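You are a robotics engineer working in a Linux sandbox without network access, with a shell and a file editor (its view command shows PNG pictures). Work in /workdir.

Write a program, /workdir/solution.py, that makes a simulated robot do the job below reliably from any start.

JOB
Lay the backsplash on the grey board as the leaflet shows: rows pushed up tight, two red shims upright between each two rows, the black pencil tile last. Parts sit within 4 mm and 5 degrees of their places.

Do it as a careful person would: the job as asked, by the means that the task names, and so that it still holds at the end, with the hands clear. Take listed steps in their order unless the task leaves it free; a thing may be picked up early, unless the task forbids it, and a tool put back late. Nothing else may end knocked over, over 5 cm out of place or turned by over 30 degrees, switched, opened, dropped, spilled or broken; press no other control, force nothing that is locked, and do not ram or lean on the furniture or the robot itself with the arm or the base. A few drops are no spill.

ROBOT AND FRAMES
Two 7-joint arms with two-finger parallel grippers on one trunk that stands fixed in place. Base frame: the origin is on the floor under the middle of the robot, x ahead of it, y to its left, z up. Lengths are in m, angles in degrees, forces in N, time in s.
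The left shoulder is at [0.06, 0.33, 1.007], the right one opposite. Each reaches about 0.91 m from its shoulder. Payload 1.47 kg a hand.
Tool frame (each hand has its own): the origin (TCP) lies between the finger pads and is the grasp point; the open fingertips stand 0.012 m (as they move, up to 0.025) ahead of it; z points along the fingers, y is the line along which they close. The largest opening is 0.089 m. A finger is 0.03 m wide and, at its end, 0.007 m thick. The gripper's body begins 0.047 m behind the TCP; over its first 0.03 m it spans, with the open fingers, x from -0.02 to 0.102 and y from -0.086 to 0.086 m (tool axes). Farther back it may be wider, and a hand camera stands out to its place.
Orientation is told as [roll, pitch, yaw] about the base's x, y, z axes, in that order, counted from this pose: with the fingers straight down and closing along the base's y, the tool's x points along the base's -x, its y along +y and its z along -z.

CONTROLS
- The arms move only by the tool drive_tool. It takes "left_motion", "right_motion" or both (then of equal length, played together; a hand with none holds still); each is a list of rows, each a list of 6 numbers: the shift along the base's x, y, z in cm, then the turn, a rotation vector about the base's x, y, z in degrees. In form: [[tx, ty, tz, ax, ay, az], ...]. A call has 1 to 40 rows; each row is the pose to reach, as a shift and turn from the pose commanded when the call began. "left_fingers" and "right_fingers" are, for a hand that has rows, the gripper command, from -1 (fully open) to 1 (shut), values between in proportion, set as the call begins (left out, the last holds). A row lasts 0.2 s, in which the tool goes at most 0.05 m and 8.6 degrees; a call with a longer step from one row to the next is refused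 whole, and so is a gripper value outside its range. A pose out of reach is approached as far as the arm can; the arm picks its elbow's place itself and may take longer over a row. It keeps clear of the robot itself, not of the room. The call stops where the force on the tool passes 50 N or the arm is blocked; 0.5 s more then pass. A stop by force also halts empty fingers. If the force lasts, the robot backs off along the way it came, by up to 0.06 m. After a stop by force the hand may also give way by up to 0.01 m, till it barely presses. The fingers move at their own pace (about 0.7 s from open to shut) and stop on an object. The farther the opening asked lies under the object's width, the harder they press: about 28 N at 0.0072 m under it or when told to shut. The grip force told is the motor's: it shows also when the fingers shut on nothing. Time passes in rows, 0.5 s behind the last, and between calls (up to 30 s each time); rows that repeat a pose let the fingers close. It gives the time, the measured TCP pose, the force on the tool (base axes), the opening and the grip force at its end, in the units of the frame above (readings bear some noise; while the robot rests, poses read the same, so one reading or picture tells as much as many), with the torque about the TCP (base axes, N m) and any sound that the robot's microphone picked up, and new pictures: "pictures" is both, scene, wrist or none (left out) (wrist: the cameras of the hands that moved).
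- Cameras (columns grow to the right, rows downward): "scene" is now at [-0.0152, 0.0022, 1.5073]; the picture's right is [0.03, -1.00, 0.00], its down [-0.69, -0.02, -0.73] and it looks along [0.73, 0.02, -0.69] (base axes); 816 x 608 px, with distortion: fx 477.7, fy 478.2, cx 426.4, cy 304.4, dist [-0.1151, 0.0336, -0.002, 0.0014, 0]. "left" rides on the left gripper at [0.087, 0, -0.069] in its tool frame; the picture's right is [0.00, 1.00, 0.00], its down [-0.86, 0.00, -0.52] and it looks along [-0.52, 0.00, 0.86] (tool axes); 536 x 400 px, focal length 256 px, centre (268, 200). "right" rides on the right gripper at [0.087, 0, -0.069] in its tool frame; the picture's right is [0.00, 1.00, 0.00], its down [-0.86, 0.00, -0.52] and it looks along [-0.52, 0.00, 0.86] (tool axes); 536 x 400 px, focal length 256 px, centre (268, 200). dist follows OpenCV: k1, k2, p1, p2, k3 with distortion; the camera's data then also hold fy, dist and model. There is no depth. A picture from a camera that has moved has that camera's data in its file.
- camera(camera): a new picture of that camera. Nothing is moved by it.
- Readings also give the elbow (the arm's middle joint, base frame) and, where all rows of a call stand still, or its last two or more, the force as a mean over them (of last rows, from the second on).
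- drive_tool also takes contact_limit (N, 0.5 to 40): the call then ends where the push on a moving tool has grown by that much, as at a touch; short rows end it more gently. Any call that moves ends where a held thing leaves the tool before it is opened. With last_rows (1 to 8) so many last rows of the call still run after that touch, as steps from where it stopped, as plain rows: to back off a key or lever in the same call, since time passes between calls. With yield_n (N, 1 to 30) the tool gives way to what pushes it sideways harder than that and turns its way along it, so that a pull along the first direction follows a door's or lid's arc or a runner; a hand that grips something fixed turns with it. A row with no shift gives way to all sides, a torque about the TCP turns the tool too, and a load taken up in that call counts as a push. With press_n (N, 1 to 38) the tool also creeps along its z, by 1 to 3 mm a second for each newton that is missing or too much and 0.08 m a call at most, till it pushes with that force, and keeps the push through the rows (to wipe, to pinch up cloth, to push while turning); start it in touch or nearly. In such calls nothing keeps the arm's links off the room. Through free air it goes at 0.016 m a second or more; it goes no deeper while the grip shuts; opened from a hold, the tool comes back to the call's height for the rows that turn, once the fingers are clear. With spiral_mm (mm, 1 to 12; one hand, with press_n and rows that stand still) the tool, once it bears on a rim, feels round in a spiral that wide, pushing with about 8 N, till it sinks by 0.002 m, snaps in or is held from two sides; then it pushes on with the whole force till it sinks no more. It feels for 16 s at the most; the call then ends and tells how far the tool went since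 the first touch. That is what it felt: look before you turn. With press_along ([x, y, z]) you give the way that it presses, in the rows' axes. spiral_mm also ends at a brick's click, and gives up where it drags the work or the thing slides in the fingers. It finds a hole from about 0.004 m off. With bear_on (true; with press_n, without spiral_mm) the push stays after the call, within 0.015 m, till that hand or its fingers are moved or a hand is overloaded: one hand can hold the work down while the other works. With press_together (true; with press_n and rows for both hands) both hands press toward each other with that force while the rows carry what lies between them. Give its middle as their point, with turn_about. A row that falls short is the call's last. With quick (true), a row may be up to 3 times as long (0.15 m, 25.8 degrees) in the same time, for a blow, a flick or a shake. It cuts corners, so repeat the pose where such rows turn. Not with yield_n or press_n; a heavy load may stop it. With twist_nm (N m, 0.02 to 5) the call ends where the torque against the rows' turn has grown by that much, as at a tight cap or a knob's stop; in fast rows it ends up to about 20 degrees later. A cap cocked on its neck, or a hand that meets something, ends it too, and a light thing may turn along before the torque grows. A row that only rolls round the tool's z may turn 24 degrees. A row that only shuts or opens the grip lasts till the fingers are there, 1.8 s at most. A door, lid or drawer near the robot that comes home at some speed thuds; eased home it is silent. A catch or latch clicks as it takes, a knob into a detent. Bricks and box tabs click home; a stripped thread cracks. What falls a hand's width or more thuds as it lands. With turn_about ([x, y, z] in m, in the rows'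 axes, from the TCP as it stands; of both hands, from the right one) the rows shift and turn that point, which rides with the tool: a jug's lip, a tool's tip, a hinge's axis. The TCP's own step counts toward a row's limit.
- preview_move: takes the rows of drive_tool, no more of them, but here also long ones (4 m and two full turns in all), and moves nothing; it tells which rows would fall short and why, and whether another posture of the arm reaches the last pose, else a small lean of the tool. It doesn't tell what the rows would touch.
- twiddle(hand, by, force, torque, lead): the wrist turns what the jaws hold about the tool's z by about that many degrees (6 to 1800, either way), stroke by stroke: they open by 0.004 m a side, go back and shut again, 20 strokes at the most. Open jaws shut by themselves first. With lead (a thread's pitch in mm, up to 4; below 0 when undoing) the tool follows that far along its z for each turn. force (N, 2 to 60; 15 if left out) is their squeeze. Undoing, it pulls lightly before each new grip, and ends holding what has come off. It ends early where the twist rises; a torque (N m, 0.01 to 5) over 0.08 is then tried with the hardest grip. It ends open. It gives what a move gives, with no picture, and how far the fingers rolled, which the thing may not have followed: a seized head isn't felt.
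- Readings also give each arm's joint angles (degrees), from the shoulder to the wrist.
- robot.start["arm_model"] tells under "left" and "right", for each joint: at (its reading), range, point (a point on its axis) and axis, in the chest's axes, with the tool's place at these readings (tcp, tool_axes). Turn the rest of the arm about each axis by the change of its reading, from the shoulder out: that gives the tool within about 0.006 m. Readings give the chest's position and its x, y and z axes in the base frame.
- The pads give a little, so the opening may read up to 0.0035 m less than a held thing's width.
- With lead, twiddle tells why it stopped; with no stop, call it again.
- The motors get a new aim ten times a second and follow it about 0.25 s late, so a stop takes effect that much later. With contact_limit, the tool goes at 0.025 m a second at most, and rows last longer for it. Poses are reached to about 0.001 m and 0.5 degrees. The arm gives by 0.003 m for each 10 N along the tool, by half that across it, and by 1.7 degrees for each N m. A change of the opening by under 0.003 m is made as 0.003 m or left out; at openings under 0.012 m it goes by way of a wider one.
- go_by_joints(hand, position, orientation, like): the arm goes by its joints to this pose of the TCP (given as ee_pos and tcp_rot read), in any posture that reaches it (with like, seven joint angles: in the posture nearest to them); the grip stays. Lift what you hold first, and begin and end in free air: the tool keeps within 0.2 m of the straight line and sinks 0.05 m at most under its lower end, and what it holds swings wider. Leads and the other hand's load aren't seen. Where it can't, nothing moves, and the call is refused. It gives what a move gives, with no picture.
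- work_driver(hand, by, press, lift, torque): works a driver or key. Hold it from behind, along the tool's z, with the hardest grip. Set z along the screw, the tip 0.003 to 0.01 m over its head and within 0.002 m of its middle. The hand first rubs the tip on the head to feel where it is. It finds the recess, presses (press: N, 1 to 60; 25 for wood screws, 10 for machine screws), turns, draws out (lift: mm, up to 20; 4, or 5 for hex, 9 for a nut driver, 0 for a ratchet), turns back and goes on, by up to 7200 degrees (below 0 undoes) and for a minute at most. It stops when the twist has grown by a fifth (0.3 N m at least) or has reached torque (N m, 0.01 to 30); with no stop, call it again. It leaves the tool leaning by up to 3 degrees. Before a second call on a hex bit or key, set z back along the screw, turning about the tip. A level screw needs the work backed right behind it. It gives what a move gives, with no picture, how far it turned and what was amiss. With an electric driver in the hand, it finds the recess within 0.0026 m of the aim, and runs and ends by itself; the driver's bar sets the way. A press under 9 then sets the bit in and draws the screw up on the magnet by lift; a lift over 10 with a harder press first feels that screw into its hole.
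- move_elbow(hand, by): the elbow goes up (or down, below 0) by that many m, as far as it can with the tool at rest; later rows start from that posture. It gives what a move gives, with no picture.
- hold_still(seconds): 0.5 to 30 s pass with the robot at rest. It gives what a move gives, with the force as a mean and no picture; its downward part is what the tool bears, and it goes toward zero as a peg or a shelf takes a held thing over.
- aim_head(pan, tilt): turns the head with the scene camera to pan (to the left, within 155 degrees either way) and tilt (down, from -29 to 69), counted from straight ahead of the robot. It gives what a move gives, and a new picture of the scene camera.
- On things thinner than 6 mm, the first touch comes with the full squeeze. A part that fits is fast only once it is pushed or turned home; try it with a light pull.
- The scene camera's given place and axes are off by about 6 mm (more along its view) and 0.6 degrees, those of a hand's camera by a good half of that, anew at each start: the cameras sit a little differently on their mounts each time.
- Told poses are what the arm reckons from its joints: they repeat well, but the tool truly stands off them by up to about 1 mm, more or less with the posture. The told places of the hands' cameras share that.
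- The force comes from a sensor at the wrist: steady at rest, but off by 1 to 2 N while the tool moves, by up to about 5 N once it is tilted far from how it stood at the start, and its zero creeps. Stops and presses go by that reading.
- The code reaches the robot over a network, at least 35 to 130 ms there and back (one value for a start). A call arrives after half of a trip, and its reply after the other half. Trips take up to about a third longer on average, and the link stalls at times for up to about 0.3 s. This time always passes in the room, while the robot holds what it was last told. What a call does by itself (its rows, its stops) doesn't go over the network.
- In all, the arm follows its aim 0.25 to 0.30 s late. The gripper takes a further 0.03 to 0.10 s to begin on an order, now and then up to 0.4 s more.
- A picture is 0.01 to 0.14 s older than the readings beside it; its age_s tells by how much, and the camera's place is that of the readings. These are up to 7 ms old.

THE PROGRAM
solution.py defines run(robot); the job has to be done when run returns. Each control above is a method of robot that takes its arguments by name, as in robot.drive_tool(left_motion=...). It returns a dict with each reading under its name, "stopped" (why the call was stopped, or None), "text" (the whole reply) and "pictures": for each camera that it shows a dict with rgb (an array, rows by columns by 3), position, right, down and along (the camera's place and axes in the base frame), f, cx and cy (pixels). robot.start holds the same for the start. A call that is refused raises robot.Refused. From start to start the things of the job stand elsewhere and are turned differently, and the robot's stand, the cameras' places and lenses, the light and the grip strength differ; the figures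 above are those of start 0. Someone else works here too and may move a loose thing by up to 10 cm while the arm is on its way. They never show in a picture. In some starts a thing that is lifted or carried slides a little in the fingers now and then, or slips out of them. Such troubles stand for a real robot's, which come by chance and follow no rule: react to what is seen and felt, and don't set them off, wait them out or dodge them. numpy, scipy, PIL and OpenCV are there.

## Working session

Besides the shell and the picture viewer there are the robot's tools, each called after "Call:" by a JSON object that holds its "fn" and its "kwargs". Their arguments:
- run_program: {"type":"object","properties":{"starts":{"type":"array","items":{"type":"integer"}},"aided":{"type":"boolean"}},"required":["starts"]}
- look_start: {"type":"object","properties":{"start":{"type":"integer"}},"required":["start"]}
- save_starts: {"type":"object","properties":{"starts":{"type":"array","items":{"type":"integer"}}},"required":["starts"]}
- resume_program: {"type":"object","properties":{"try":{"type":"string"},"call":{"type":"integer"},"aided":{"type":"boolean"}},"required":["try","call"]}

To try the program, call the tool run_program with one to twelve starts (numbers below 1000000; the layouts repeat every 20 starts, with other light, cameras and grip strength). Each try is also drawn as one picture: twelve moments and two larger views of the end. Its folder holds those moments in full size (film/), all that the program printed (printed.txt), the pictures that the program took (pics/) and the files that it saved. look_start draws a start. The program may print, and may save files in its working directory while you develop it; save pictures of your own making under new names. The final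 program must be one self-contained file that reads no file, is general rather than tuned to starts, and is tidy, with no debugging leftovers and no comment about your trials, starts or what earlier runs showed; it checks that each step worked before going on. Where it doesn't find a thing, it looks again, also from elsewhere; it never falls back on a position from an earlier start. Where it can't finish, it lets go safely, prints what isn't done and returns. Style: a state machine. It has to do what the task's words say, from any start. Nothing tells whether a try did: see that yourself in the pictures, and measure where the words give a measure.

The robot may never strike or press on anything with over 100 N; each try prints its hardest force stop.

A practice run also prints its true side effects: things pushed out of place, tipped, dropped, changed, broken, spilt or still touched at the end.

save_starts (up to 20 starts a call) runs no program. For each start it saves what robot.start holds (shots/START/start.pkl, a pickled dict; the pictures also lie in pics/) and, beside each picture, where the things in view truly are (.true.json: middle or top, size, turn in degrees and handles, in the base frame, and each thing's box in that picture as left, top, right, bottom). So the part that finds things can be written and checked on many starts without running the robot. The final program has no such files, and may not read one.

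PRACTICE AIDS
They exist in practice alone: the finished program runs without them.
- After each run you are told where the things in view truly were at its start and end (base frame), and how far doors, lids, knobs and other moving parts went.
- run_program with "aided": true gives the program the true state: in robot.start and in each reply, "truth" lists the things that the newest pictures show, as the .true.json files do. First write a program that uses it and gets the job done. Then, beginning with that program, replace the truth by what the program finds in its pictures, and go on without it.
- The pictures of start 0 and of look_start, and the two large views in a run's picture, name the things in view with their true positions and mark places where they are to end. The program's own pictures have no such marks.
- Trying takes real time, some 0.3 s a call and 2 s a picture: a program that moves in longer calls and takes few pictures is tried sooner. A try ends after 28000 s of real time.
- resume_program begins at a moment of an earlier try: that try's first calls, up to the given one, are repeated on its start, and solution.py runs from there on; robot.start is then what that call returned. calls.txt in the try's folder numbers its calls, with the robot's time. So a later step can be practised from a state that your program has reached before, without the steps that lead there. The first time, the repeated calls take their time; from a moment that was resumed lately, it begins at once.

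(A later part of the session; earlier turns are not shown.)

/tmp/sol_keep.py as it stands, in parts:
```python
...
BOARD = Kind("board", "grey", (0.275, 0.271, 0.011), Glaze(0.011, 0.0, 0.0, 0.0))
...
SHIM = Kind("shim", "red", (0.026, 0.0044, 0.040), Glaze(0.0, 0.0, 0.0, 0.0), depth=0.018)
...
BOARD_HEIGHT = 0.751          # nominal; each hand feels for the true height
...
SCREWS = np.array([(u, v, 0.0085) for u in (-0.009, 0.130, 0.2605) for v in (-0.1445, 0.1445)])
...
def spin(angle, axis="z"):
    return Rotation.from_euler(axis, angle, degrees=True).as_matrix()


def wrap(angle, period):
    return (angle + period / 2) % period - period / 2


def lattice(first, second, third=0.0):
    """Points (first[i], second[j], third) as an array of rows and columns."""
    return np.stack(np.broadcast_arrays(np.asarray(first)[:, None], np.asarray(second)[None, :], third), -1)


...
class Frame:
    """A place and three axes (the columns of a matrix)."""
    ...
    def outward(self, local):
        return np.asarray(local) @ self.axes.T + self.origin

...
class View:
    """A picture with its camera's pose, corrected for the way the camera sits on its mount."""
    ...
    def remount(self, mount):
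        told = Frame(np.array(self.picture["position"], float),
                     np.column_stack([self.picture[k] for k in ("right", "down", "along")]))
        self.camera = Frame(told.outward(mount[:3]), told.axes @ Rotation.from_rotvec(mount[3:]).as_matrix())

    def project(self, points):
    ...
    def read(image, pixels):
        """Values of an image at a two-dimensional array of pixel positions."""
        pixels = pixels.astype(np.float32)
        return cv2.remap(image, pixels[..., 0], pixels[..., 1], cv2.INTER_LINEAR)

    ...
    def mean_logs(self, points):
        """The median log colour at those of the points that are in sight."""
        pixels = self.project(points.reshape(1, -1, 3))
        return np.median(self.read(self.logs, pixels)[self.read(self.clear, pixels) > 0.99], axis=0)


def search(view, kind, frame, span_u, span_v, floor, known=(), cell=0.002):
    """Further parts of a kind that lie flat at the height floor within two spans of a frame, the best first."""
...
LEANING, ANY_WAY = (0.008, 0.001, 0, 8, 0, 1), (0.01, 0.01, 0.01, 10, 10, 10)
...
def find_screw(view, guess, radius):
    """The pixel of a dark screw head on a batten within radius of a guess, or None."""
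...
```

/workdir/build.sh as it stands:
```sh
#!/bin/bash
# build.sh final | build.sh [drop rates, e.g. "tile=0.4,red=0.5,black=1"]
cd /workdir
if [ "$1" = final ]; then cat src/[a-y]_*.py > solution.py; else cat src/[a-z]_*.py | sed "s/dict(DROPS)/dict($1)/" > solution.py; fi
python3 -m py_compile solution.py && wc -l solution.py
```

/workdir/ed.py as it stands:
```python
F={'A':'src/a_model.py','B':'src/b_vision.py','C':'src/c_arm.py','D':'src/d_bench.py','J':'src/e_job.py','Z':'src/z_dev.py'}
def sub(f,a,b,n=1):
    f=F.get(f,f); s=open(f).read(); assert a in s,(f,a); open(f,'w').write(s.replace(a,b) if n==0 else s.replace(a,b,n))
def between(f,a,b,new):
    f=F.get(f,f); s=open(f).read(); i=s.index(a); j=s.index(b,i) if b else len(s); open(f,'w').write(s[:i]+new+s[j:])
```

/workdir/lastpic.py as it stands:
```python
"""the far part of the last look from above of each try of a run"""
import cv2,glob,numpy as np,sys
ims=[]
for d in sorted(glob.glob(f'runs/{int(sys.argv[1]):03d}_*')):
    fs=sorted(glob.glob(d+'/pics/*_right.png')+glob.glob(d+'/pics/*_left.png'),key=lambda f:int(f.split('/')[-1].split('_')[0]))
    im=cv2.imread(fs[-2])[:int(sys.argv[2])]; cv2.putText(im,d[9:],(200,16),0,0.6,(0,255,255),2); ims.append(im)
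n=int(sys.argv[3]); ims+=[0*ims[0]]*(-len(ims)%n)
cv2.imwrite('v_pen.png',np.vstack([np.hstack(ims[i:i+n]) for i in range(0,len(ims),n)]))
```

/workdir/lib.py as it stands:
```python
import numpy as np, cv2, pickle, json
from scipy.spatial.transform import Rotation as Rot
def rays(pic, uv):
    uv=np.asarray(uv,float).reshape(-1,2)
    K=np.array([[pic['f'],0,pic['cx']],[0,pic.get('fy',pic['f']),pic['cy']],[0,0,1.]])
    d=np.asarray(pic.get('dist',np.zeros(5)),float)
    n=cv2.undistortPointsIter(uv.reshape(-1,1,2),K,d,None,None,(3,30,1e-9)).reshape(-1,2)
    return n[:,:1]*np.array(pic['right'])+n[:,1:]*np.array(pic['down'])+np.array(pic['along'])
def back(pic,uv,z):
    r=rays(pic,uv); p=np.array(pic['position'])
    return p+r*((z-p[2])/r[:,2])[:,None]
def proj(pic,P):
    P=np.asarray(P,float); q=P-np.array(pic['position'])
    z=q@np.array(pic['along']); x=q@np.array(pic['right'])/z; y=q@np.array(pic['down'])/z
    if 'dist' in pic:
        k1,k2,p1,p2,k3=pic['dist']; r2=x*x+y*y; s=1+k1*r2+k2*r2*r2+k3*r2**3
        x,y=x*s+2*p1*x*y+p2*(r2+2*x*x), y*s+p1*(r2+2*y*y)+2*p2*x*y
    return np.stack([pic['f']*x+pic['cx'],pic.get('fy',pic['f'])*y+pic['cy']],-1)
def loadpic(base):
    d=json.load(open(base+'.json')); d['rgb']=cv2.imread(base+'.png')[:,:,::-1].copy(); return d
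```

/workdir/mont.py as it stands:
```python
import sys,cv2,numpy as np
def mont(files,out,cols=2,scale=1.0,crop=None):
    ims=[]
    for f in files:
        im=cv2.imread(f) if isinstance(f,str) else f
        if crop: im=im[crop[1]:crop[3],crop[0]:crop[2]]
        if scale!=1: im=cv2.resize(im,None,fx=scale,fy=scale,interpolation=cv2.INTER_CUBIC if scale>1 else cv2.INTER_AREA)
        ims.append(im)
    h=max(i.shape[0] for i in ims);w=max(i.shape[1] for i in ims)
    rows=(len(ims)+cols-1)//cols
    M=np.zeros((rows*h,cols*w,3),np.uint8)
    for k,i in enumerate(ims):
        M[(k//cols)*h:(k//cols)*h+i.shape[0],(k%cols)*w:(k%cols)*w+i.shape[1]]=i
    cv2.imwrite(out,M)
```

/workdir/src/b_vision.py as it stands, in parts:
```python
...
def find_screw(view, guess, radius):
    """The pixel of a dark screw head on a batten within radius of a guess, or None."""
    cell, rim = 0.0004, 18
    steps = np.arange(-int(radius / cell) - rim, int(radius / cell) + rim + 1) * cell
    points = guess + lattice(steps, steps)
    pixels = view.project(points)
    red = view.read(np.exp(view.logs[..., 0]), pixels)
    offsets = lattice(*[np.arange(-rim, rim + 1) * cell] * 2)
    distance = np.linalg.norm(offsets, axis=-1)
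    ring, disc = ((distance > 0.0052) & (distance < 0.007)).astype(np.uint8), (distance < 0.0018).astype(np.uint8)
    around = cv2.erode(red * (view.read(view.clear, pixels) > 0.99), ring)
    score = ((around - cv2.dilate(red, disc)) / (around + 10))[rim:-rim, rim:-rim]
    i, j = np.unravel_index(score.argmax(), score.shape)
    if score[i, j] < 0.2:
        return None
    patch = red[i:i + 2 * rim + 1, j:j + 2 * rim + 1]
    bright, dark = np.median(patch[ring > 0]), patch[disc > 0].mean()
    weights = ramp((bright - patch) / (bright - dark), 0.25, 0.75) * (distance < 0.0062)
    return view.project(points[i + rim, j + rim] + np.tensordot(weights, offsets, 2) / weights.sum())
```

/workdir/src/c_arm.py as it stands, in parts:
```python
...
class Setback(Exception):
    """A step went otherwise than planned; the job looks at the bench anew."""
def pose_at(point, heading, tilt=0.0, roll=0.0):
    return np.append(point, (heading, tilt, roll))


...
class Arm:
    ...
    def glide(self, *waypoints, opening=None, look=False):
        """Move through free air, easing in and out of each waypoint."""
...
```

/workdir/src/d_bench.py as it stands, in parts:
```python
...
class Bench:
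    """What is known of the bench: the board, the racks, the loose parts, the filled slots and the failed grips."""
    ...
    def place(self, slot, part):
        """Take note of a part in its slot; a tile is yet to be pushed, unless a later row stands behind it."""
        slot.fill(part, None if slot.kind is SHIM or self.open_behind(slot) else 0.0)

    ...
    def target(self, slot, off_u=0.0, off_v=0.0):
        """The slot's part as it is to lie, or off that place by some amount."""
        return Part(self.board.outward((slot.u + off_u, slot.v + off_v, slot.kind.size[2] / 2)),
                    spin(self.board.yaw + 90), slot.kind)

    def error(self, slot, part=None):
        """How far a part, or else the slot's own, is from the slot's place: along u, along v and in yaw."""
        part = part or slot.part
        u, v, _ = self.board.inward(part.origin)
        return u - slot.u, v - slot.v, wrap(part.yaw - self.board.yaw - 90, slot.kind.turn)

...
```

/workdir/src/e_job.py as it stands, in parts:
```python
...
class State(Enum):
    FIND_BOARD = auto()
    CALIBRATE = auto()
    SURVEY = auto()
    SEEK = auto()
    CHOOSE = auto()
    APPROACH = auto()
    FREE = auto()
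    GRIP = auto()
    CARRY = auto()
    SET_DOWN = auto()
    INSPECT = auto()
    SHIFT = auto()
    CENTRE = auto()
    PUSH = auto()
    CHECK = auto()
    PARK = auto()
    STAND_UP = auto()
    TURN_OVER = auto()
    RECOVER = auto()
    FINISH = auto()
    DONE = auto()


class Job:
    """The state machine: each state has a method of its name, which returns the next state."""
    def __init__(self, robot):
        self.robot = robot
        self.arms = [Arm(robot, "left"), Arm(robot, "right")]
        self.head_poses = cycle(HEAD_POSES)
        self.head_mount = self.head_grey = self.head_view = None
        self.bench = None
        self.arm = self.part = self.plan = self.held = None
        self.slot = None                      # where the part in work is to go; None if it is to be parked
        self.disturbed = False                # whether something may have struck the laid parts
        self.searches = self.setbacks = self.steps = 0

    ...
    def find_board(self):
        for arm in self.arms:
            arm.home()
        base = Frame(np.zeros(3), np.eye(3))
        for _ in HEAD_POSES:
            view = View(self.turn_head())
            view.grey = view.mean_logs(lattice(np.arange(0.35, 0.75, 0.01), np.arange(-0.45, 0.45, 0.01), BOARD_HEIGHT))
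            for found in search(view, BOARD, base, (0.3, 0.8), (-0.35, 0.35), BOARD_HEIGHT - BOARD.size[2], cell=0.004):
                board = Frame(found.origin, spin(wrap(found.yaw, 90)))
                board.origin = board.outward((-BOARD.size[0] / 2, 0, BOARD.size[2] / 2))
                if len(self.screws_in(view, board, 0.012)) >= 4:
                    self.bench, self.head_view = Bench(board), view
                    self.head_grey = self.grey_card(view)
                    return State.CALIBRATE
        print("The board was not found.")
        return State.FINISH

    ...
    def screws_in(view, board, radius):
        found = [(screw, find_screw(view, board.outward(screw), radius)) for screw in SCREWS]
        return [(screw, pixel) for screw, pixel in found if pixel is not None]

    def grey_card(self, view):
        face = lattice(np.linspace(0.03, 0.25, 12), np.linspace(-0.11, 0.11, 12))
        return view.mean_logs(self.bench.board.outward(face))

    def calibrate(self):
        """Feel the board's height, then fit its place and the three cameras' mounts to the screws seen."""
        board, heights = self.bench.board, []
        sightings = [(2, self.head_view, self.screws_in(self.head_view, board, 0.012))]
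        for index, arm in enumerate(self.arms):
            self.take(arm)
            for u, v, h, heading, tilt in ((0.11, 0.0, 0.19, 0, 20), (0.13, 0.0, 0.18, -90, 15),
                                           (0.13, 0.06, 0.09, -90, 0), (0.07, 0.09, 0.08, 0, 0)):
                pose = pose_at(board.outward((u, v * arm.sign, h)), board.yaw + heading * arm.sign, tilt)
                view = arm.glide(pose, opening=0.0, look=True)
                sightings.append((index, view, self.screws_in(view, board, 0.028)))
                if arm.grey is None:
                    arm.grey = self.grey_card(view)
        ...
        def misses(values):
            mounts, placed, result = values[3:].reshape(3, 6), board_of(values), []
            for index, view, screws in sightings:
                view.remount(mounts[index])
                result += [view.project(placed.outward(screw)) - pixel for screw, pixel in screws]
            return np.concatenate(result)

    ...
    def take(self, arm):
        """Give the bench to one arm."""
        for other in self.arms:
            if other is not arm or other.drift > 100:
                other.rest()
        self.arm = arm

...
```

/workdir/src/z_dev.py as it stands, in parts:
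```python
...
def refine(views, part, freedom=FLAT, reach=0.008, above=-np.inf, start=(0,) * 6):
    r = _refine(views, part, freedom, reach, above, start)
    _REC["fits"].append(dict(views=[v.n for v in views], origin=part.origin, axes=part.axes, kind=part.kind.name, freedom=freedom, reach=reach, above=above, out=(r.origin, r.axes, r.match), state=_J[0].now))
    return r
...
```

View /workdir/v/a.png

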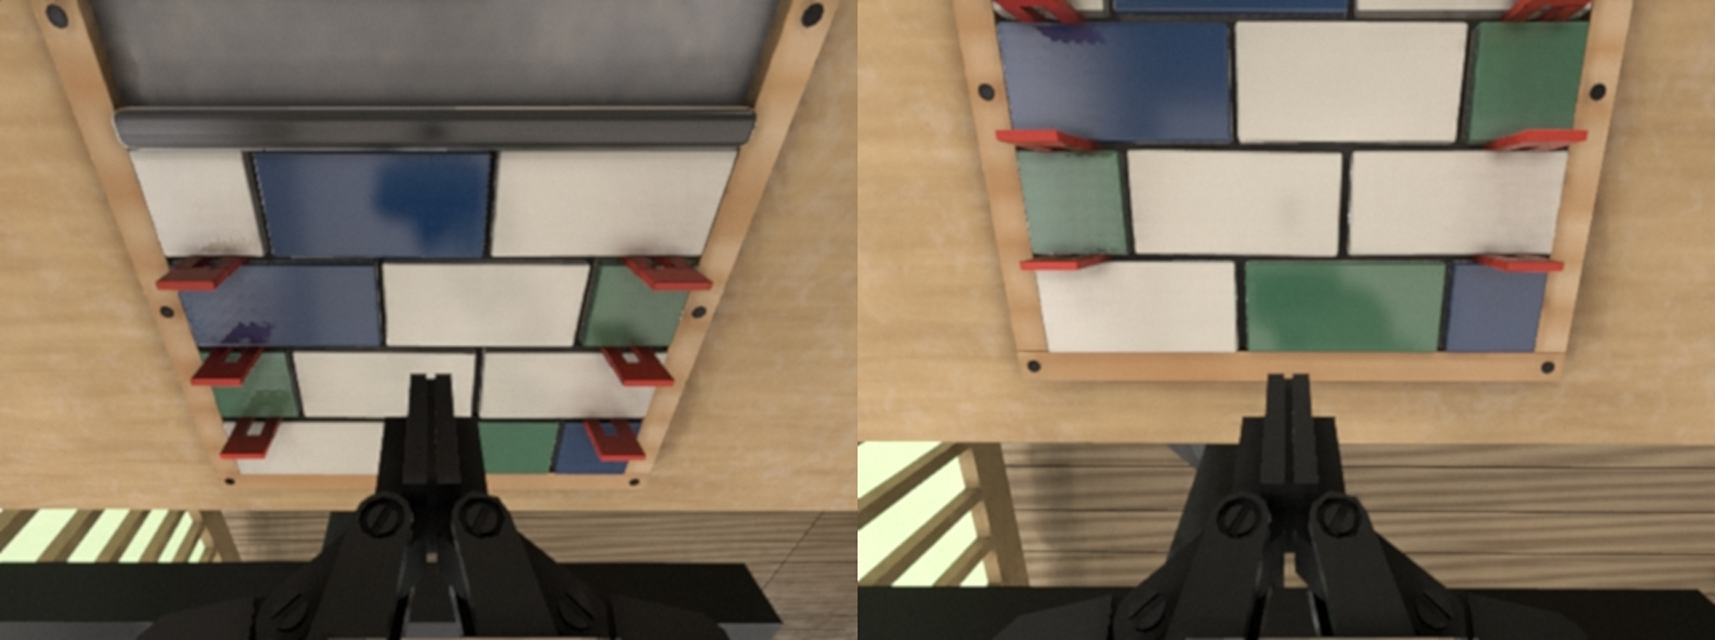

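View /workdir/v/b.png

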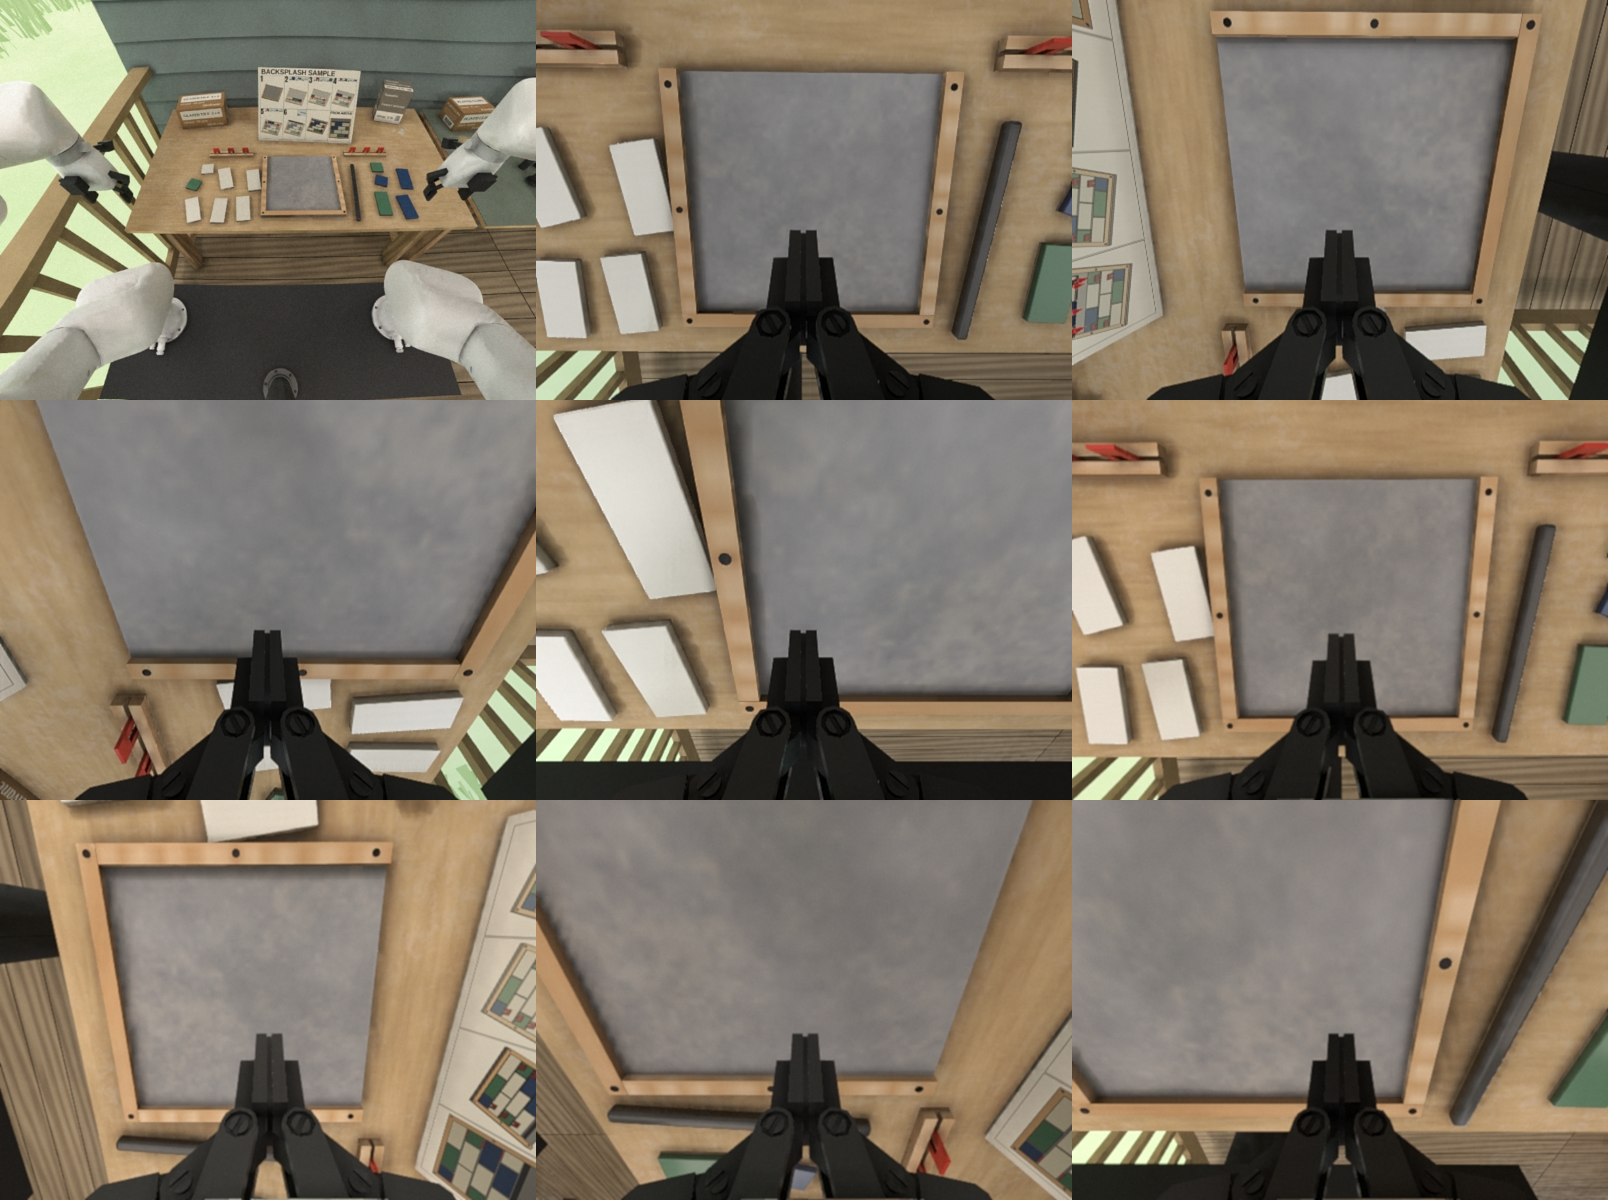

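```bash
cd /workdir && sed -n 1,60p runs/028_start103/calls.txt | tr '\n' ';'; cat > t_cal.py <<'EOF'
"""replay the calibration of an un-aided try from its pictures"""
from rp import *
def files(d):
    return [f[:-5] for f in sorted(glob.glob(d+'/pics/*.json'),key=lambda f:int(f.split('/')[-1].split('_')[0])) if 'true' not in f and '/000_' not in f]
def calib(fs,verbose=True):
    view=View(loadpic(fs[0])); base=Frame(np.zeros(3),np.eye(3))
    view.grey=view.mean_logs(lattice(np.arange(0.35,0.75,0.01),np.arange(-0.45,0.45,0.01),BOARD_HEIGHT))
    for found in search(view,BOARD,base,(0.3,0.8),(-0.35,0.35),BOARD_HEIGHT-BOARD.size[2],cell=0.004):
        board=Frame(found.origin,spin(wrap(found.yaw,90))); board.origin=board.outward((-BOARD.size[0]/2,0,BOARD.size[2]/2))
        if len(Job.screws_in(view,board,0.012))>=4: break
    if verbose: print('guess',board.origin,board.yaw)
    sightings=[(2,view,Job.screws_in(view,board,0.012))]; greys={}
    for k,f in enumerate(fs[1:9]):
        v=View(loadpic(f)); sightings.append((k//4,v,Job.screws_in(v,board,0.028)))
        face=lattice(np.linspace(0.03,0.25,12),np.linspace(-0.11,0.11,12))
        greys.setdefault(k//4,v.mean_logs(board.outward(face)))
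    def board_of(values): return Frame(np.append(board.origin[:2]+values[:2],0.751),spin(board.yaw+np.degrees(values[2])))
    def misses(values):
        mounts,placed,result=values[3:].reshape(3,6),board_of(values),[]
        for index,view,screws in sightings:
            view.remount(mounts[index]); result+=[view.project(placed.outward(s))-p for s,p in screws]
        return np.concatenate(result)
    doubt=np.concatenate([[1,1,1],np.tile([0.004]*3+[0.007]*3,2),[0.007]*3+[0.011]*3]); values=np.zeros(len(doubt))
    for softness in (5.0,0.4):
        values=least_squares(lambda x:np.append(misses(x),0.3*x/doubt),values,loss='soft_l1',f_scale=softness,x_scale=0.001).x
    m=misses(values).reshape(-1,2)
    if verbose:
        print('n',m.size,'median',np.median(abs(m)),board_of(values).origin,board_of(values).yaw,(values[3:]*1000).reshape(3,6).round(1)); k=0
        for i,v,s in sightings: print(i,len(s),np.linalg.norm(m[k:k+len(s)],axis=1).round(1)); k+=len(s)
    return board_of(values),values[3:].reshape(3,6),greys,m,board
if __name__=='__main__':
    fs=files(sys.argv[1]); calib(fs[:9]); 
    if 'scene' in fs[9] and 'left' in fs[10] and 'left' in fs[13]: calib(fs[9:18])
EOF
python3 t_cal.py runs/028_start103
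```

```text
1 4.1 s go_by_joints;2 7.3 s go_by_joints;3 8.5 s aim_head;4 14.1 s drive_tool;5 18.5 s drive_tool;6 20.2 s drive_tool;7 24.7 s drive_tool;8 25.9 s drive_tool;9 29.8 s drive_tool;10 34.8 s drive_tool;11 38.8 s drive_tool;12 43.3 s drive_tool;13 44.9 s drive_tool;14 49.4 s drive_tool;15 50.7 s drive_tool;16 54.4 s drive_tool;17 56.1 s drive_tool;18 57.6 s drive_tool;19 58.7 s go_by_joints;20 60.9 s go_by_joints;21 62.1 s aim_head;22 67.5 s drive_tool;23 72.0 s drive_tool;24 73.7 s drive_tool;25 78.2 s drive_tool;26 79.4 s drive_tool;27 83.1 s drive_tool;28 88.1 s drive_tool;29 92.1 s drive_tool;30 96.6 s drive_tool;31 98.3 s drive_tool;32 102.7 s drive_tool;33 104.0 s drive_tool;34 107.6 s drive_tool;35 112.0 s drive_tool;36 112.1 s camera;37 117.8 s drive_tool;38 119.6 s drive_tool;39 121.4 s drive_tool;40 123.0 s drive_tool;41 128.8 s drive_tool;42 130.1 s drive_tool;43 131.3 s drive_tool;44 134.1 s drive_tool;45 135.5 s drive_tool;46 137.5 s drive_tool;47 139.2 s drive_tool;48 140.8 s drive_tool;49 145.9 s drive_tool;50 147.1 s go_by_joints;51 150.8 s drive_tool;52 152.4 s drive_tool;53 154.3 s drive_tool;54 155.9 s drive_tool;55 161.1 s drive_tool;56 162.3 s drive_tool;57 163.6 s drive_tool;58 166.4 s drive_tool;59 167.8 s drive_tool;60 170.0 s drive_tool;guess [ 0.4505 -0.082   0.751 ] 0.006460907823850448
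n 36 median 0.06761187951134673 [ 0.4199 -0.0887  0.751 ] -0.004906824936336703 [[ 0.  -0.3  0.  -4.3  5.7 -2.4]
 [-3.4  0.  -6.4 11.2  7.4  8.9]
 [-0.  10.8  7.4 -8.5  7.9 10.7]]
2 5 [0.2 0.1 0.1 0.1 0.1]
0 4 [0.1 0.2 0.2 0.2]
0 2 [0.1 0.1]
0 2 [0.1 0.2]
0 0 []
1 0 []
1 3 [0.3 0.2 0.2]
1 1 [0.5]
1 1 [0.3]
guess [ 0.4465 -0.084   0.751 ] 0.839854064377775
n 62 median 0.14496696035476475 [ 0.4201 -0.0895  0.751 ] 0.10555058023608167 [[-0.2 -1.1  0.3 -6.   7.4 -5.2]
 [-1.5 -1.7 -5.4  5.1  1.4  2.8]
 [ 3.5 10.5  6.4 -9.4  4.1  8.5]]
2 4 [0.1 0.1 0.1 0. ]
0 6 [0.1 0.4 0.2 0.4 0.3 0.3]
0 5 [0.1 0.3 0.3 0.8 0.4]
0 2 [0.  0.6]
0 2 [0.4 0.2]
1 4 [1.  1.1 1.4 1.2]
1 5 [0.5 0.3 0.1 0.9 0.1]
1 2 [0.3 0.9]
1 1 [0.8]
```

```bash
cd /workdir && cat > t_end.py <<'EOF'
"""measure the end state of un-aided tries from their last two pictures"""
from t_cal import *
def last_views(d):
    fs=files(d); k=max(i for i in range(len(fs)-8) if 'scene' in fs[i] and all('left' in f for f in fs[i+1:i+5]) and all('right' in f for f in fs[i+5:i+9]) and i<40)
    board,mounts,greys,m,guess=calib(fs[k:k+9],False)
    vs=[View(loadpic(f),mounts[int('right' in f)],greys[int('right' in f)]) for f in fs[-2:]]
    return board,vs,guess
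if __name__=='__main__':
  for d in sys.argv[1:]:
    board,vs,guess=last_views(d); b=Bench(board); print(d,'guess off',((guess.origin-board.origin)*1000).round())
    for s in b.slots:
        if s.kind is SHIM:
            for name,views in (('one',vs[:1]),('two',vs)):
                out=[]
                for lean in (0,-2,2):
                    p=refine(views,b.target(s),LEANING,above=board.origin[2]+0.013,start=(0,0,0,lean,0,0)); e=b.error(s,p)
                    out.append('u%+.1f v%+.1f lean%+.1f m%.2f'%(e[0]*1000,e[1]*1000,Rotation.from_matrix(board.axes.T@p.axes).as_euler('xyz',degrees=True)[0],p.match))
                print(' ',s,name,' | '.join(out))
EOF
python3 t_end.py runs/028_start103
```

```text
runs/028_start103 guess off [26.  5. -0.]
  shim of row 2 at +110 mm one u+1.6 v+0.5 lean+4.8 m0.66 | u+1.6 v+0.5 lean+4.8 m0.66 | u+1.6 v+0.5 lean+4.8 m0.66
  shim of row 2 at +110 mm two u+0.9 v+0.7 lean+3.6 m0.84 | u+0.9 v+0.7 lean+3.6 m0.84 | u+1.0 v+0.7 lean+3.6 m0.84
  shim of row 2 at -110 mm one u+0.9 v+0.3 lean+2.6 m1.00 | u+0.9 v+0.3 lean+2.6 m1.00 | u+0.9 v+0.3 lean+2.6 m1.00
  shim of row 2 at -110 mm two u+0.8 v+0.2 lean+2.4 m0.99 | u+0.8 v+0.2 lean+2.4 m0.99 | u+0.8 v+0.2 lean+2.4 m0.99
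  shim of row 3 at +110 mm one u+1.2 v+1.0 lean+3.9 m0.78 | u+1.2 v+1.0 lean+3.9 m0.78 | u+1.2 v+1.0 lean+3.9 m0.78
  shim of row 3 at +110 mm two u+1.1 v+1.4 lean+0.9 m0.83 | u+1.1 v+1.4 lean+1.0 m0.83 | u+1.1 v+1.4 lean+1.0 m0.83
  shim of row 3 at -110 mm one u+1.1 v-0.6 lean+3.8 m0.76 | u+1.1 v-0.6 lean+3.8 m0.76 | u+1.1 v-0.6 lean+3.8 m0.76
  shim of row 3 at -110 mm two u+1.2 v-0.6 lean+1.0 m0.79 | u+1.3 v-0.6 lean+0.9 m0.79 | u+1.2 v-0.6 lean+1.0 m0.79
  shim of row 4 at +110 mm one u+1.0 v+0.1 lean+3.1 m0.85 | u+1.0 v+0.1 lean+3.1 m0.85 | u+1.0 v+0.1 lean+3.1 m0.85
  shim of row 4 at +110 mm two u+1.6 v-0.8 lean+1.9 m0.87 | u+1.6 v-0.8 lean+1.9 m0.87 | u+1.6 v-0.8 lean+1.9 m0.87
  shim of row 4 at -110 mm one u+1.2 v-0.4 lean+2.8 m0.95 | u+1.2 v-0.4 lean+2.8 m0.95 | u+1.2 v-0.4 lean+2.8 m0.95
  shim of row 4 at -110 mm two u+1.9 v+0.6 lean+1.5 m1.00 | u+1.9 v+0.6 lean+1.5 m1.00 | u+1.9 v+0.6 lean+1.5 m1.00
```

```bash
cd /workdir && python3 t_fin.py 21 22 23 24 25 26 27 | cut -c1-170; cat t_shim.py | head -40
```

```text
021_start1 board err [ 0.6 -0.2  0. ] yaw -0.15 n 16 u -1.2 0.2 v -1.0 1.0 yaw 0.0 tilt 0.0
021_start4 board err [-0.7 -0.4 -0.3] yaw -0.11 n 16 u -1.2 0.0 v -2.5 1.0 yaw 0.0 tilt 0.0
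021_start5 board err [-0.6  0.1 -0. ] yaw 0.33 n 16 u -1.8 0.0 v -2.5 1.0 yaw 0.0 tilt 0.0
021_start6 board err [-0.3 -1.3 -0.2] yaw -0.23 n 16 u -1.4 0.0 v -2.5 0.5 yaw 0.0 tilt 0.0
022_start1 board err [ 0.5 -0.3  0. ] yaw -0.15 n 16 u -1.2 0.0 v -1.0 1.0 yaw 0.0 tilt 0.0
022_start18 board err [ 0.1  0.4 -0. ] yaw 0.29 n 16 u -1.4 0.0 v -1.0 1.5 yaw 0.0 tilt 0.0
022_start22 board err [-0.9  0.2 -0.2] yaw -0.02 n 16 u -2.2 0.0 v -1.5 1.5 yaw 0.0 tilt 0.0
022_start8 board err [-0.1 -0.5  0.3] yaw 0.02 n 16 u -1.8 0.0 v -2.0 1.5 yaw 0.0 tilt 0.0
025_start30 board err [ 1.1 -0.3 -0.2] yaw -0.15 n 16 u -1.2 1.2 v -1.5 0.5 yaw 0.0 tilt 0.0
025_start31 board err [-0.3 -0.2 -0.3] yaw 0.00 n 16 u -2.4 0.0 v -1.0 1.5 yaw 2.0 tilt 0.0
025_start32 board err [-1.3 -1.  -0.3] yaw 0.01 n 16 u -2.2 0.0 v -2.5 1.5 yaw 0.0 tilt 0.0
025_start33 board err [-0.5  0.5 -0.3] yaw 0.28 n 16 u -2.4 0.0 v -2.5 0.5 yaw 1.0 tilt 0.0
025_start34 board err [-0.5 -0.3 -0.2] yaw -0.15 n 16 u -1.4 0.0 v -2.0 1.0 yaw 0.0 tilt 0.0
025_start35 board err [ 1.3 -0.3  0.5] yaw 0.03 n 16 u -1.2 0.6 v -1.5 1.5 yaw 0.0 tilt 0.0
025_start36 board err [ 0.4 -0.2 -0. ] yaw -0.10 n 16 u -1.2 0.0 v -1.0 1.5 yaw 0.0 tilt 0.0
025_start37 board err [-0.3 -0.5 -0.3] yaw -0.22 n 16 u -1.2 1.0 v -2.0 1.0 yaw 0.0 tilt 0.0
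025_start38 board err [ 0.7 -0.   0.4] yaw -0.01 n 16 u -1.2 0.2 v -1.0 1.0 yaw 0.0 tilt 0.0
025_start39 board err [-0.1  0.2 -0.1] yaw 0.24 n 16 u -1.4 0.0 v -1.5 1.5 yaw 0.0 tilt 0.0
026_start31 board err [-0.5 -0.2 -0.3] yaw -0.04 n 16 u -1.4 0.0 v -2.0 1.5 yaw 1.0 tilt 0.0
026_start34 board err [-0.5 -0.3 -0.3] yaw -0.10 n 16 u -1.2 0.6 v -2.0 1.0 yaw 0.0 tilt 0.0
026_start45 board err [ 0.1  1.  -0.9] yaw 0.22 n 16 u -1.2 0.6 v -2.0 0.5 yaw 1.0 tilt 0.0
027_start34 board err [-0.5 -0.3 -0.3] yaw -0.15 n 16 u -1.2 1.2 v -2.0 1.5 yaw 0.0 tilt 0.0
027_start40 board err [-1.1 -1.3 -0.3] yaw -0.12 n 16 u -1.8 0.0 v -2.5 1.5 yaw 0.0 tilt 0.0
027_start43 board err [-0.2  0.3 -0.3] yaw 0.38 n 16 u -1.2 0.0 v -2.0 0.5 yaw 1.0 tilt 0.0
027_start45 board err [-0.1  0.9 -0.9] yaw 0.21 n 16 u -1.2 0.2 v -1.0 1.5 yaw 0.0 tilt 0.0
v -0.110 tile 50 mean 0.2 sd 0.6 min -1.0 max 1.0
v -0.110 shim 50 mean -0.3 sd 0.7 min -2.0 max 1.0
v -0.083 tile 50 mean -0.2 sd 0.5 min -0.5 max 1.5
v -0.028 tile 50 mean -0.0 sd 1.0 min -2.5 max 1.5
v +0.028 tile 50 mean -0.2 sd 1.1 min -2.5 max 1.5
v +0.083 tile 50 mean -0.5 sd 0.9 min -2.5 max 0.5
v +0.110 tile 50 mean -0.7 sd 0.8 min -2.0 max 0.0
v +0.110 shim 50 mean -0.2 sd 0.6 min -1.0 max 1.0
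0 end 50 u mean -0.00 sd 0.00 min -0.0 max 0.0 dist max 2.5
0 mid 25 u mean 0.04 sd 0.20 min -0.0 max 1.0 dist max 1.5
1 end 50 u mean -0.40 sd 0.00 min -0.4 max -0.4 dist max 2.0
1 mid 25 u mean -0.80 sd 0.85 min -2.4 max 0.6 dist max 2.9
1 shim 31 u mean -0.20 sd 0.00 min -0.2 max -0.2 dist max 1.0
2 end 50 u mean -0.80 sd 0.00 min -0.8 max -0.8 dist max 1.7
2 mid 25 u mean -0.68 sd 0.77 min -1.8 max 1.2 dist max 2.6
2 shim 47 u mean -0.60 sd 0.00 min -0.6 max -0.6 dist max 2.1
3 end 50 u mean -0.24 sd 0.20 min -1.2 max -0.2 dist max 2.0
3 mid 25 u mean -1.20 sd 0.40 min -2.2 max -0.2 dist max 2.3
3 shim 22 u mean 0.00 sd 0.00 min 0.0 max 0.0 dist max 1.0
[2.3 2.5 2.5 2.5 2.5 2.5 2.5 2.6 2.6 2.8 2.9 2.9]
import sys
from t_hand import *
exec(open('src/d_bench.py').read()+open('src/e_job.py').read())
class R: start={}
j=Job(R); j.bench=Bench(Frame(np.array([0.32,0.01,0.751]),np.eye(3)))
v=View(loadpic('runs/006_start2/pics/004_scene')); v.grey=j.grey_card(v)
j.bench.loose=j.tiles_in(v,SPAN_U,SPAN_V)+j.shims_in(v)
for p in j.bench.loose: print(p.kind.name,j.bench.board.inward(p.origin),p.match)
t=time.time(); print(j.choose(),j.slot,j.plan,time.time()-t)
for s in j.bench.slots:
    g=[j.best_grip(p,s) for p in j.bench.loose if p.kind is s.kind]
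    print(s,[(x.arm.side[0],x.pose[3:].round(),round(x.room,4)) if x else None for x in g], j.pusher(s)[1][4] if s.kind is not SHIM else '')
```

```bash
cd /workdir && for s in 100 101 102 104 105 106 107 108 109; do python3 t_end.py runs/028_start$s | awk '/guess/{print} / one /{split($0,a,"|"); n=split(a[1],w," "); o=o" "w[n-1]} / two /{split($0,a,"|"); n=split(a[1],w," "); t=t" "w[n-1]} END{print "  one"o; print "  two"t}'; done
```

```text
runs/028_start100 guess off [-2.  6. -0.]
  one lean+0.8 lean+1.5 lean+0.5 lean+1.5 lean+0.3 lean+1.2
  two lean+1.6 lean+2.1 lean+0.1 lean+0.9 lean+0.3 lean+0.9
runs/028_start101 guess off [ 2.  8. -0.]
  one lean+2.0 lean+0.5 lean+1.3 lean+1.4 lean+1.0 lean+0.8
  two lean+2.5 lean+1.5 lean-0.0 lean+1.0 lean+1.0 lean+0.8
runs/028_start102 guess off [-9.  5. -0.]
  one lean+0.5 lean-0.3 lean+0.4 lean+0.4 lean+0.2 lean+0.1
  two lean+1.8 lean+1.2 lean+0.1 lean+0.3 lean+0.2 lean+0.1
runs/028_start104 guess off [11.  6. -0.]
  one lean+0.2 lean+0.5 lean+0.5 lean+0.8 lean+0.4 lean+0.5
  two lean+1.4 lean+1.7 lean+0.8 lean+0.4 lean+0.4 lean+0.5
runs/028_start105 guess off [-11.  -1.  -0.]
  one lean+1.1 lean-1.0 lean+0.5 lean+0.2 lean+0.3 lean-0.2
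  two lean+1.7 lean+0.9 lean+0.1 lean-1.8 lean+0.3 lean-0.2
runs/028_start106 guess off [16. -9. -0.]
  one lean+2.3 lean+0.7 lean+1.4 lean+0.9 lean+1.3 lean+0.9
  two lean+2.6 lean+1.8 lean+0.8 lean+1.2 lean+1.3 lean+0.9
runs/028_start107 guess off [11. 17. -0.]
  one lean+0.6 lean+0.7 lean+0.8 lean+0.9 lean+0.6 lean+0.9
  two lean+0.5 lean+1.8 lean-0.3 lean+0.8 lean+0.6 lean+0.9
runs/028_start108 guess off [  4. -10.  -0.]
  one lean-0.0 lean-0.5 lean-0.3 lean+0.4 lean-0.2 lean+0.1
  two lean+1.3 lean+1.4 lean-0.0 lean-1.1 lean-0.2 lean+0.1
runs/028_start109 guess off [10.  8. -0.]
  one lean+0.3 lean+0.5 lean+0.5 lean+0.9 lean+0.2 lean+0.6
  two lean+1.8 lean+1.3 lean+0.6 lean+1.3 lean+0.2 lean+0.6
```

```bash
cd /workdir && cat > /tmp/e.py <<'EOF'
from ed import *
sub('B','''    """The pixel of a dark screw head on a batten within radius of a guess, or None."""''','''    """The point at which a view shows a dark screw head on a batten, within radius of a guess, or None."""''')
sub('B','''    return view.project(points[i + rim, j + rim] + np.tensordot(weights, offsets, 2) / weights.sum())''','''    return points[i + rim, j + rim] + np.tensordot(weights, offsets, 2) / weights.sum()''')
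sub('J','''    FIND_BOARD = auto()
''','''    FIND_BOARD = auto()
    SIGHT_BOARD = auto()
''')
sub('J','''self.head_mount = self.head_grey = self.head_view = None''','''self.head_mount = self.head_grey = self.head_sighting = None''')
sub('J','''                if len(self.screws_in(view, board, 0.012)) >= 4:
                    self.bench, self.head_view = Bench(board), view
                    self.head_grey = self.grey_card(view)
                    return State.CALIBRATE
''','''                screws = self.screws_in(view, board, 0.012)
                if len(screws) >= 4:
                    self.bench, self.head_sighting = Bench(board), (view, screws)
                    self.head_grey = self.grey_card(view)
                    return State.SIGHT_BOARD
''')
sub('J','''        found = [(screw, find_screw(view, board.outward(screw), radius)) for screw in SCREWS]
        return [(screw, pixel) for screw, pixel in found if pixel is not None]
''','''        """The board's screws that a view shows within a radius of their places, each with its point and pixel."""
        found = [(screw, find_screw(view, board.outward(screw), radius)) for screw in SCREWS]
        return [(screw, point, view.project(point)) for screw, point in found if point is not None]
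''')
sub('J','''    def calibrate(self):
''','''    def sight_board(self):
        """The head camera may be some centimetres out, so a hand camera corrects the board's place."""
        board = self.bench.board
        self.take(self.arms[0])
        view = self.arm.glide(pose_at(board.outward((0.11, 0.0, 0.19)), board.yaw, 20), opening=0.0, look=True)
        offsets = [point - board.outward(screw) for screw, point, _ in self.screws_in(view, board, 0.06)]
        if len(offsets) < 4:
            raise Setback("the hand camera does not see the board's screws")
        self.bench.board = Frame(board.origin + np.median(offsets, 0), board.axes)
        return State.CALIBRATE

    def calibrate(self):
''')
sub('J','''        board, heights = self.bench.board, []
        sightings = [(2, self.head_view, self.screws_in(self.head_view, board, 0.012))]
''','''        board, heights, sightings = self.bench.board, [], [(2, *self.head_sighting)]
''')
sub('J','''- pixel for screw, pixel in screws]''','''- pixel for screw, _, pixel in screws]''')
EOF
PYTHONPATH=. python3 /tmp/e.py; grep -n "head_view\|find_screw\|screws_in" src/*.py
python3 - <<'EOF'
s=open('/workdir/t_cal.py').read()
s=s.replace("greys={}\n","""greys={}
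    v=View(loadpic(fs[1])); t=time.time(); offs=[p-board.outward(s) for s,p,_ in Job.screws_in(v,board,0.06)]
    if verbose: print('offsets',(np.array(offs)[:,:2]*1000).round(1).tolist(),'%.2fs'%(time.time()-t))
    guess=board; board=Frame(board.origin+np.median(offs,0),board.axes); fs=[fs[0]]+fs[-8:]
""").replace("for s,p in screws]","for s,_,p in screws]").replace("greys,m,board\n","greys,m,guess\n")
open('/workdir/t_cal.py','w').write(s)
EOF
python3 t_cal.py runs/028_start103; python3 t_end.py runs/028_start103 | cut -c1-70; cat runs/02[1-7]_*/log.txt | grep -o "shim .* tilt [0-9.]*$" | awk '{print $NF}' | sort -n | uniq -c | head -12 | tr '\n' ';'
```

```text
src/b_vision.py:271:def find_screw(view, guess, radius):
src/e_job.py:91:                screws = self.screws_in(view, board, 0.012)
src/e_job.py:100:    def screws_in(view, board, radius):
src/e_job.py:102:        found = [(screw, find_screw(view, board.outward(screw), radius)) for screw in SCREWS]
src/e_job.py:114:        offsets = [point - board.outward(screw) for screw, point, _ in self.screws_in(view, board, 0.06)]
src/e_job.py:129:                sightings.append((index, view, self.screws_in(view, board, 0.028)))
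guess [ 0.4505 -0.082   0.751 ] 0.006460907823850448
offsets [[-29.1, -3.7], [-29.0, -4.3], [-30.0, -4.7], [-29.1, -4.7], [-30.7, -5.6], [-29.1, -4.9]] 0.05s
n 72 median 0.2662705138893102 [ 0.4205 -0.0899  0.751 ] 0.12884006180080904 [[ 0.  -1.4  0.3 -5.9  6.9 -5.6]
 [-0.8 -0.1 -4.8  8.5  0.5  1.9]
 [ 1.3 10.7  7.7 -8.3  7.7  8.6]]
2 5 [0.2 0.1 0.1 0.1 0.1]
0 6 [0.3 0.5 0.5 0.4 0.7 0.6]
0 5 [0.6 0.7 0.9 1.5 0.8]
0 2 [0.5 1.3]
0 2 [0.7 0.6]
1 6 [0.5 0.6 0.6 0.6 0.7 0.6]
1 5 [0.6 1.  0.8 0.6 0.6]
1 2 [1.1 1.3]
1 3 [0.4 0.4 0.3]
guess [ 0.4465 -0.084   0.751 ] 0.839854064377775
offsets [[-27.4, -1.5], [-23.0, -1.9], [-28.3, -4.5], [-23.0, -4.3], [-28.8, -7.4], [-22.9, -6.6]] 0.05s
n 68 median 0.2486663094630046 [ 0.4203 -0.0899  0.751 ] 0.1441138270612241 [[ 0.1 -1.3  0.2 -5.6  7.1 -6. ]
 [-0.8 -0.6 -4.9  6.9 -0.4  2.3]
 [ 3.9 10.5  6.5 -9.4  4.   7.9]]
2 4 [0.1 0.1 0.1 0. ]
0 6 [0.3 0.5 0.4 0.6 0.5 0.5]
0 5 [0.4 0.5 0.7 1.3 0.8]
0 2 [0.3 1.1]
0 2 [0.6 0.4]
1 6 [0.6 0.7 0.6 0.8 0.6 0.5]
1 5 [0.5 0.5 0.5 0.9 0.6]
1 2 [0.7 1.2]
1 2 [0.4 0.5]
runs/028_start103 guess off [26.  6. -0.]
  shim of row 2 at +110 mm one u+1.1 v+0.5 lean+3.4 m0.66 | u+1.1 v+0.
  shim of row 2 at +110 mm two u+0.2 v+0.6 lean+2.7 m0.84 | u+0.2 v+0.
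  shim of row 2 at -110 mm one u+0.5 v+0.8 lean+1.5 m1.00 | u+0.5 v+0.
  shim of row 2 at -110 mm two u-0.0 v+0.5 lean+1.4 m0.96 | u-0.0 v+0.
  shim of row 3 at +110 mm one u+0.7 v+0.9 lean+2.5 m0.71 | u+0.7 v+0.
  shim of row 3 at +110 mm two u+0.3 v+1.5 lean+0.4 m0.83 | u+0.3 v+1.
  shim of row 3 at -110 mm one u+0.6 v-0.3 lean+2.4 m0.71 | u+0.6 v-0.
  shim of row 3 at -110 mm two u+0.5 v-0.7 lean-0.3 m0.76 | u+0.5 v-0.
  shim of row 4 at +110 mm one u+0.4 v-0.3 lean+1.8 m0.88 | u+0.4 v-0.
  shim of row 4 at +110 mm two u+0.8 v-0.8 lean+1.0 m0.89 | u+0.8 v-0.
  shim of row 4 at -110 mm one u+0.5 v+0.1 lean+1.6 m1.00 | u+0.5 v+0.
  shim of row 4 at -110 mm two u+0.9 v+0.7 lean+0.8 m1.00 | u+0.9 v+0.
    187 0;     48 1;     13 2;      8 3;      4 4;     12 5;      2 8;      2 10;      4 11;      6 12;      2 13;      6 14;
```

```bash
cd /workdir && ./build.sh final && awk 'length>120 {print FILENAME": "FNR": "length}' solution.py; python3 lastpic.py 28 310 3
```

```text
1723 solution.py
```

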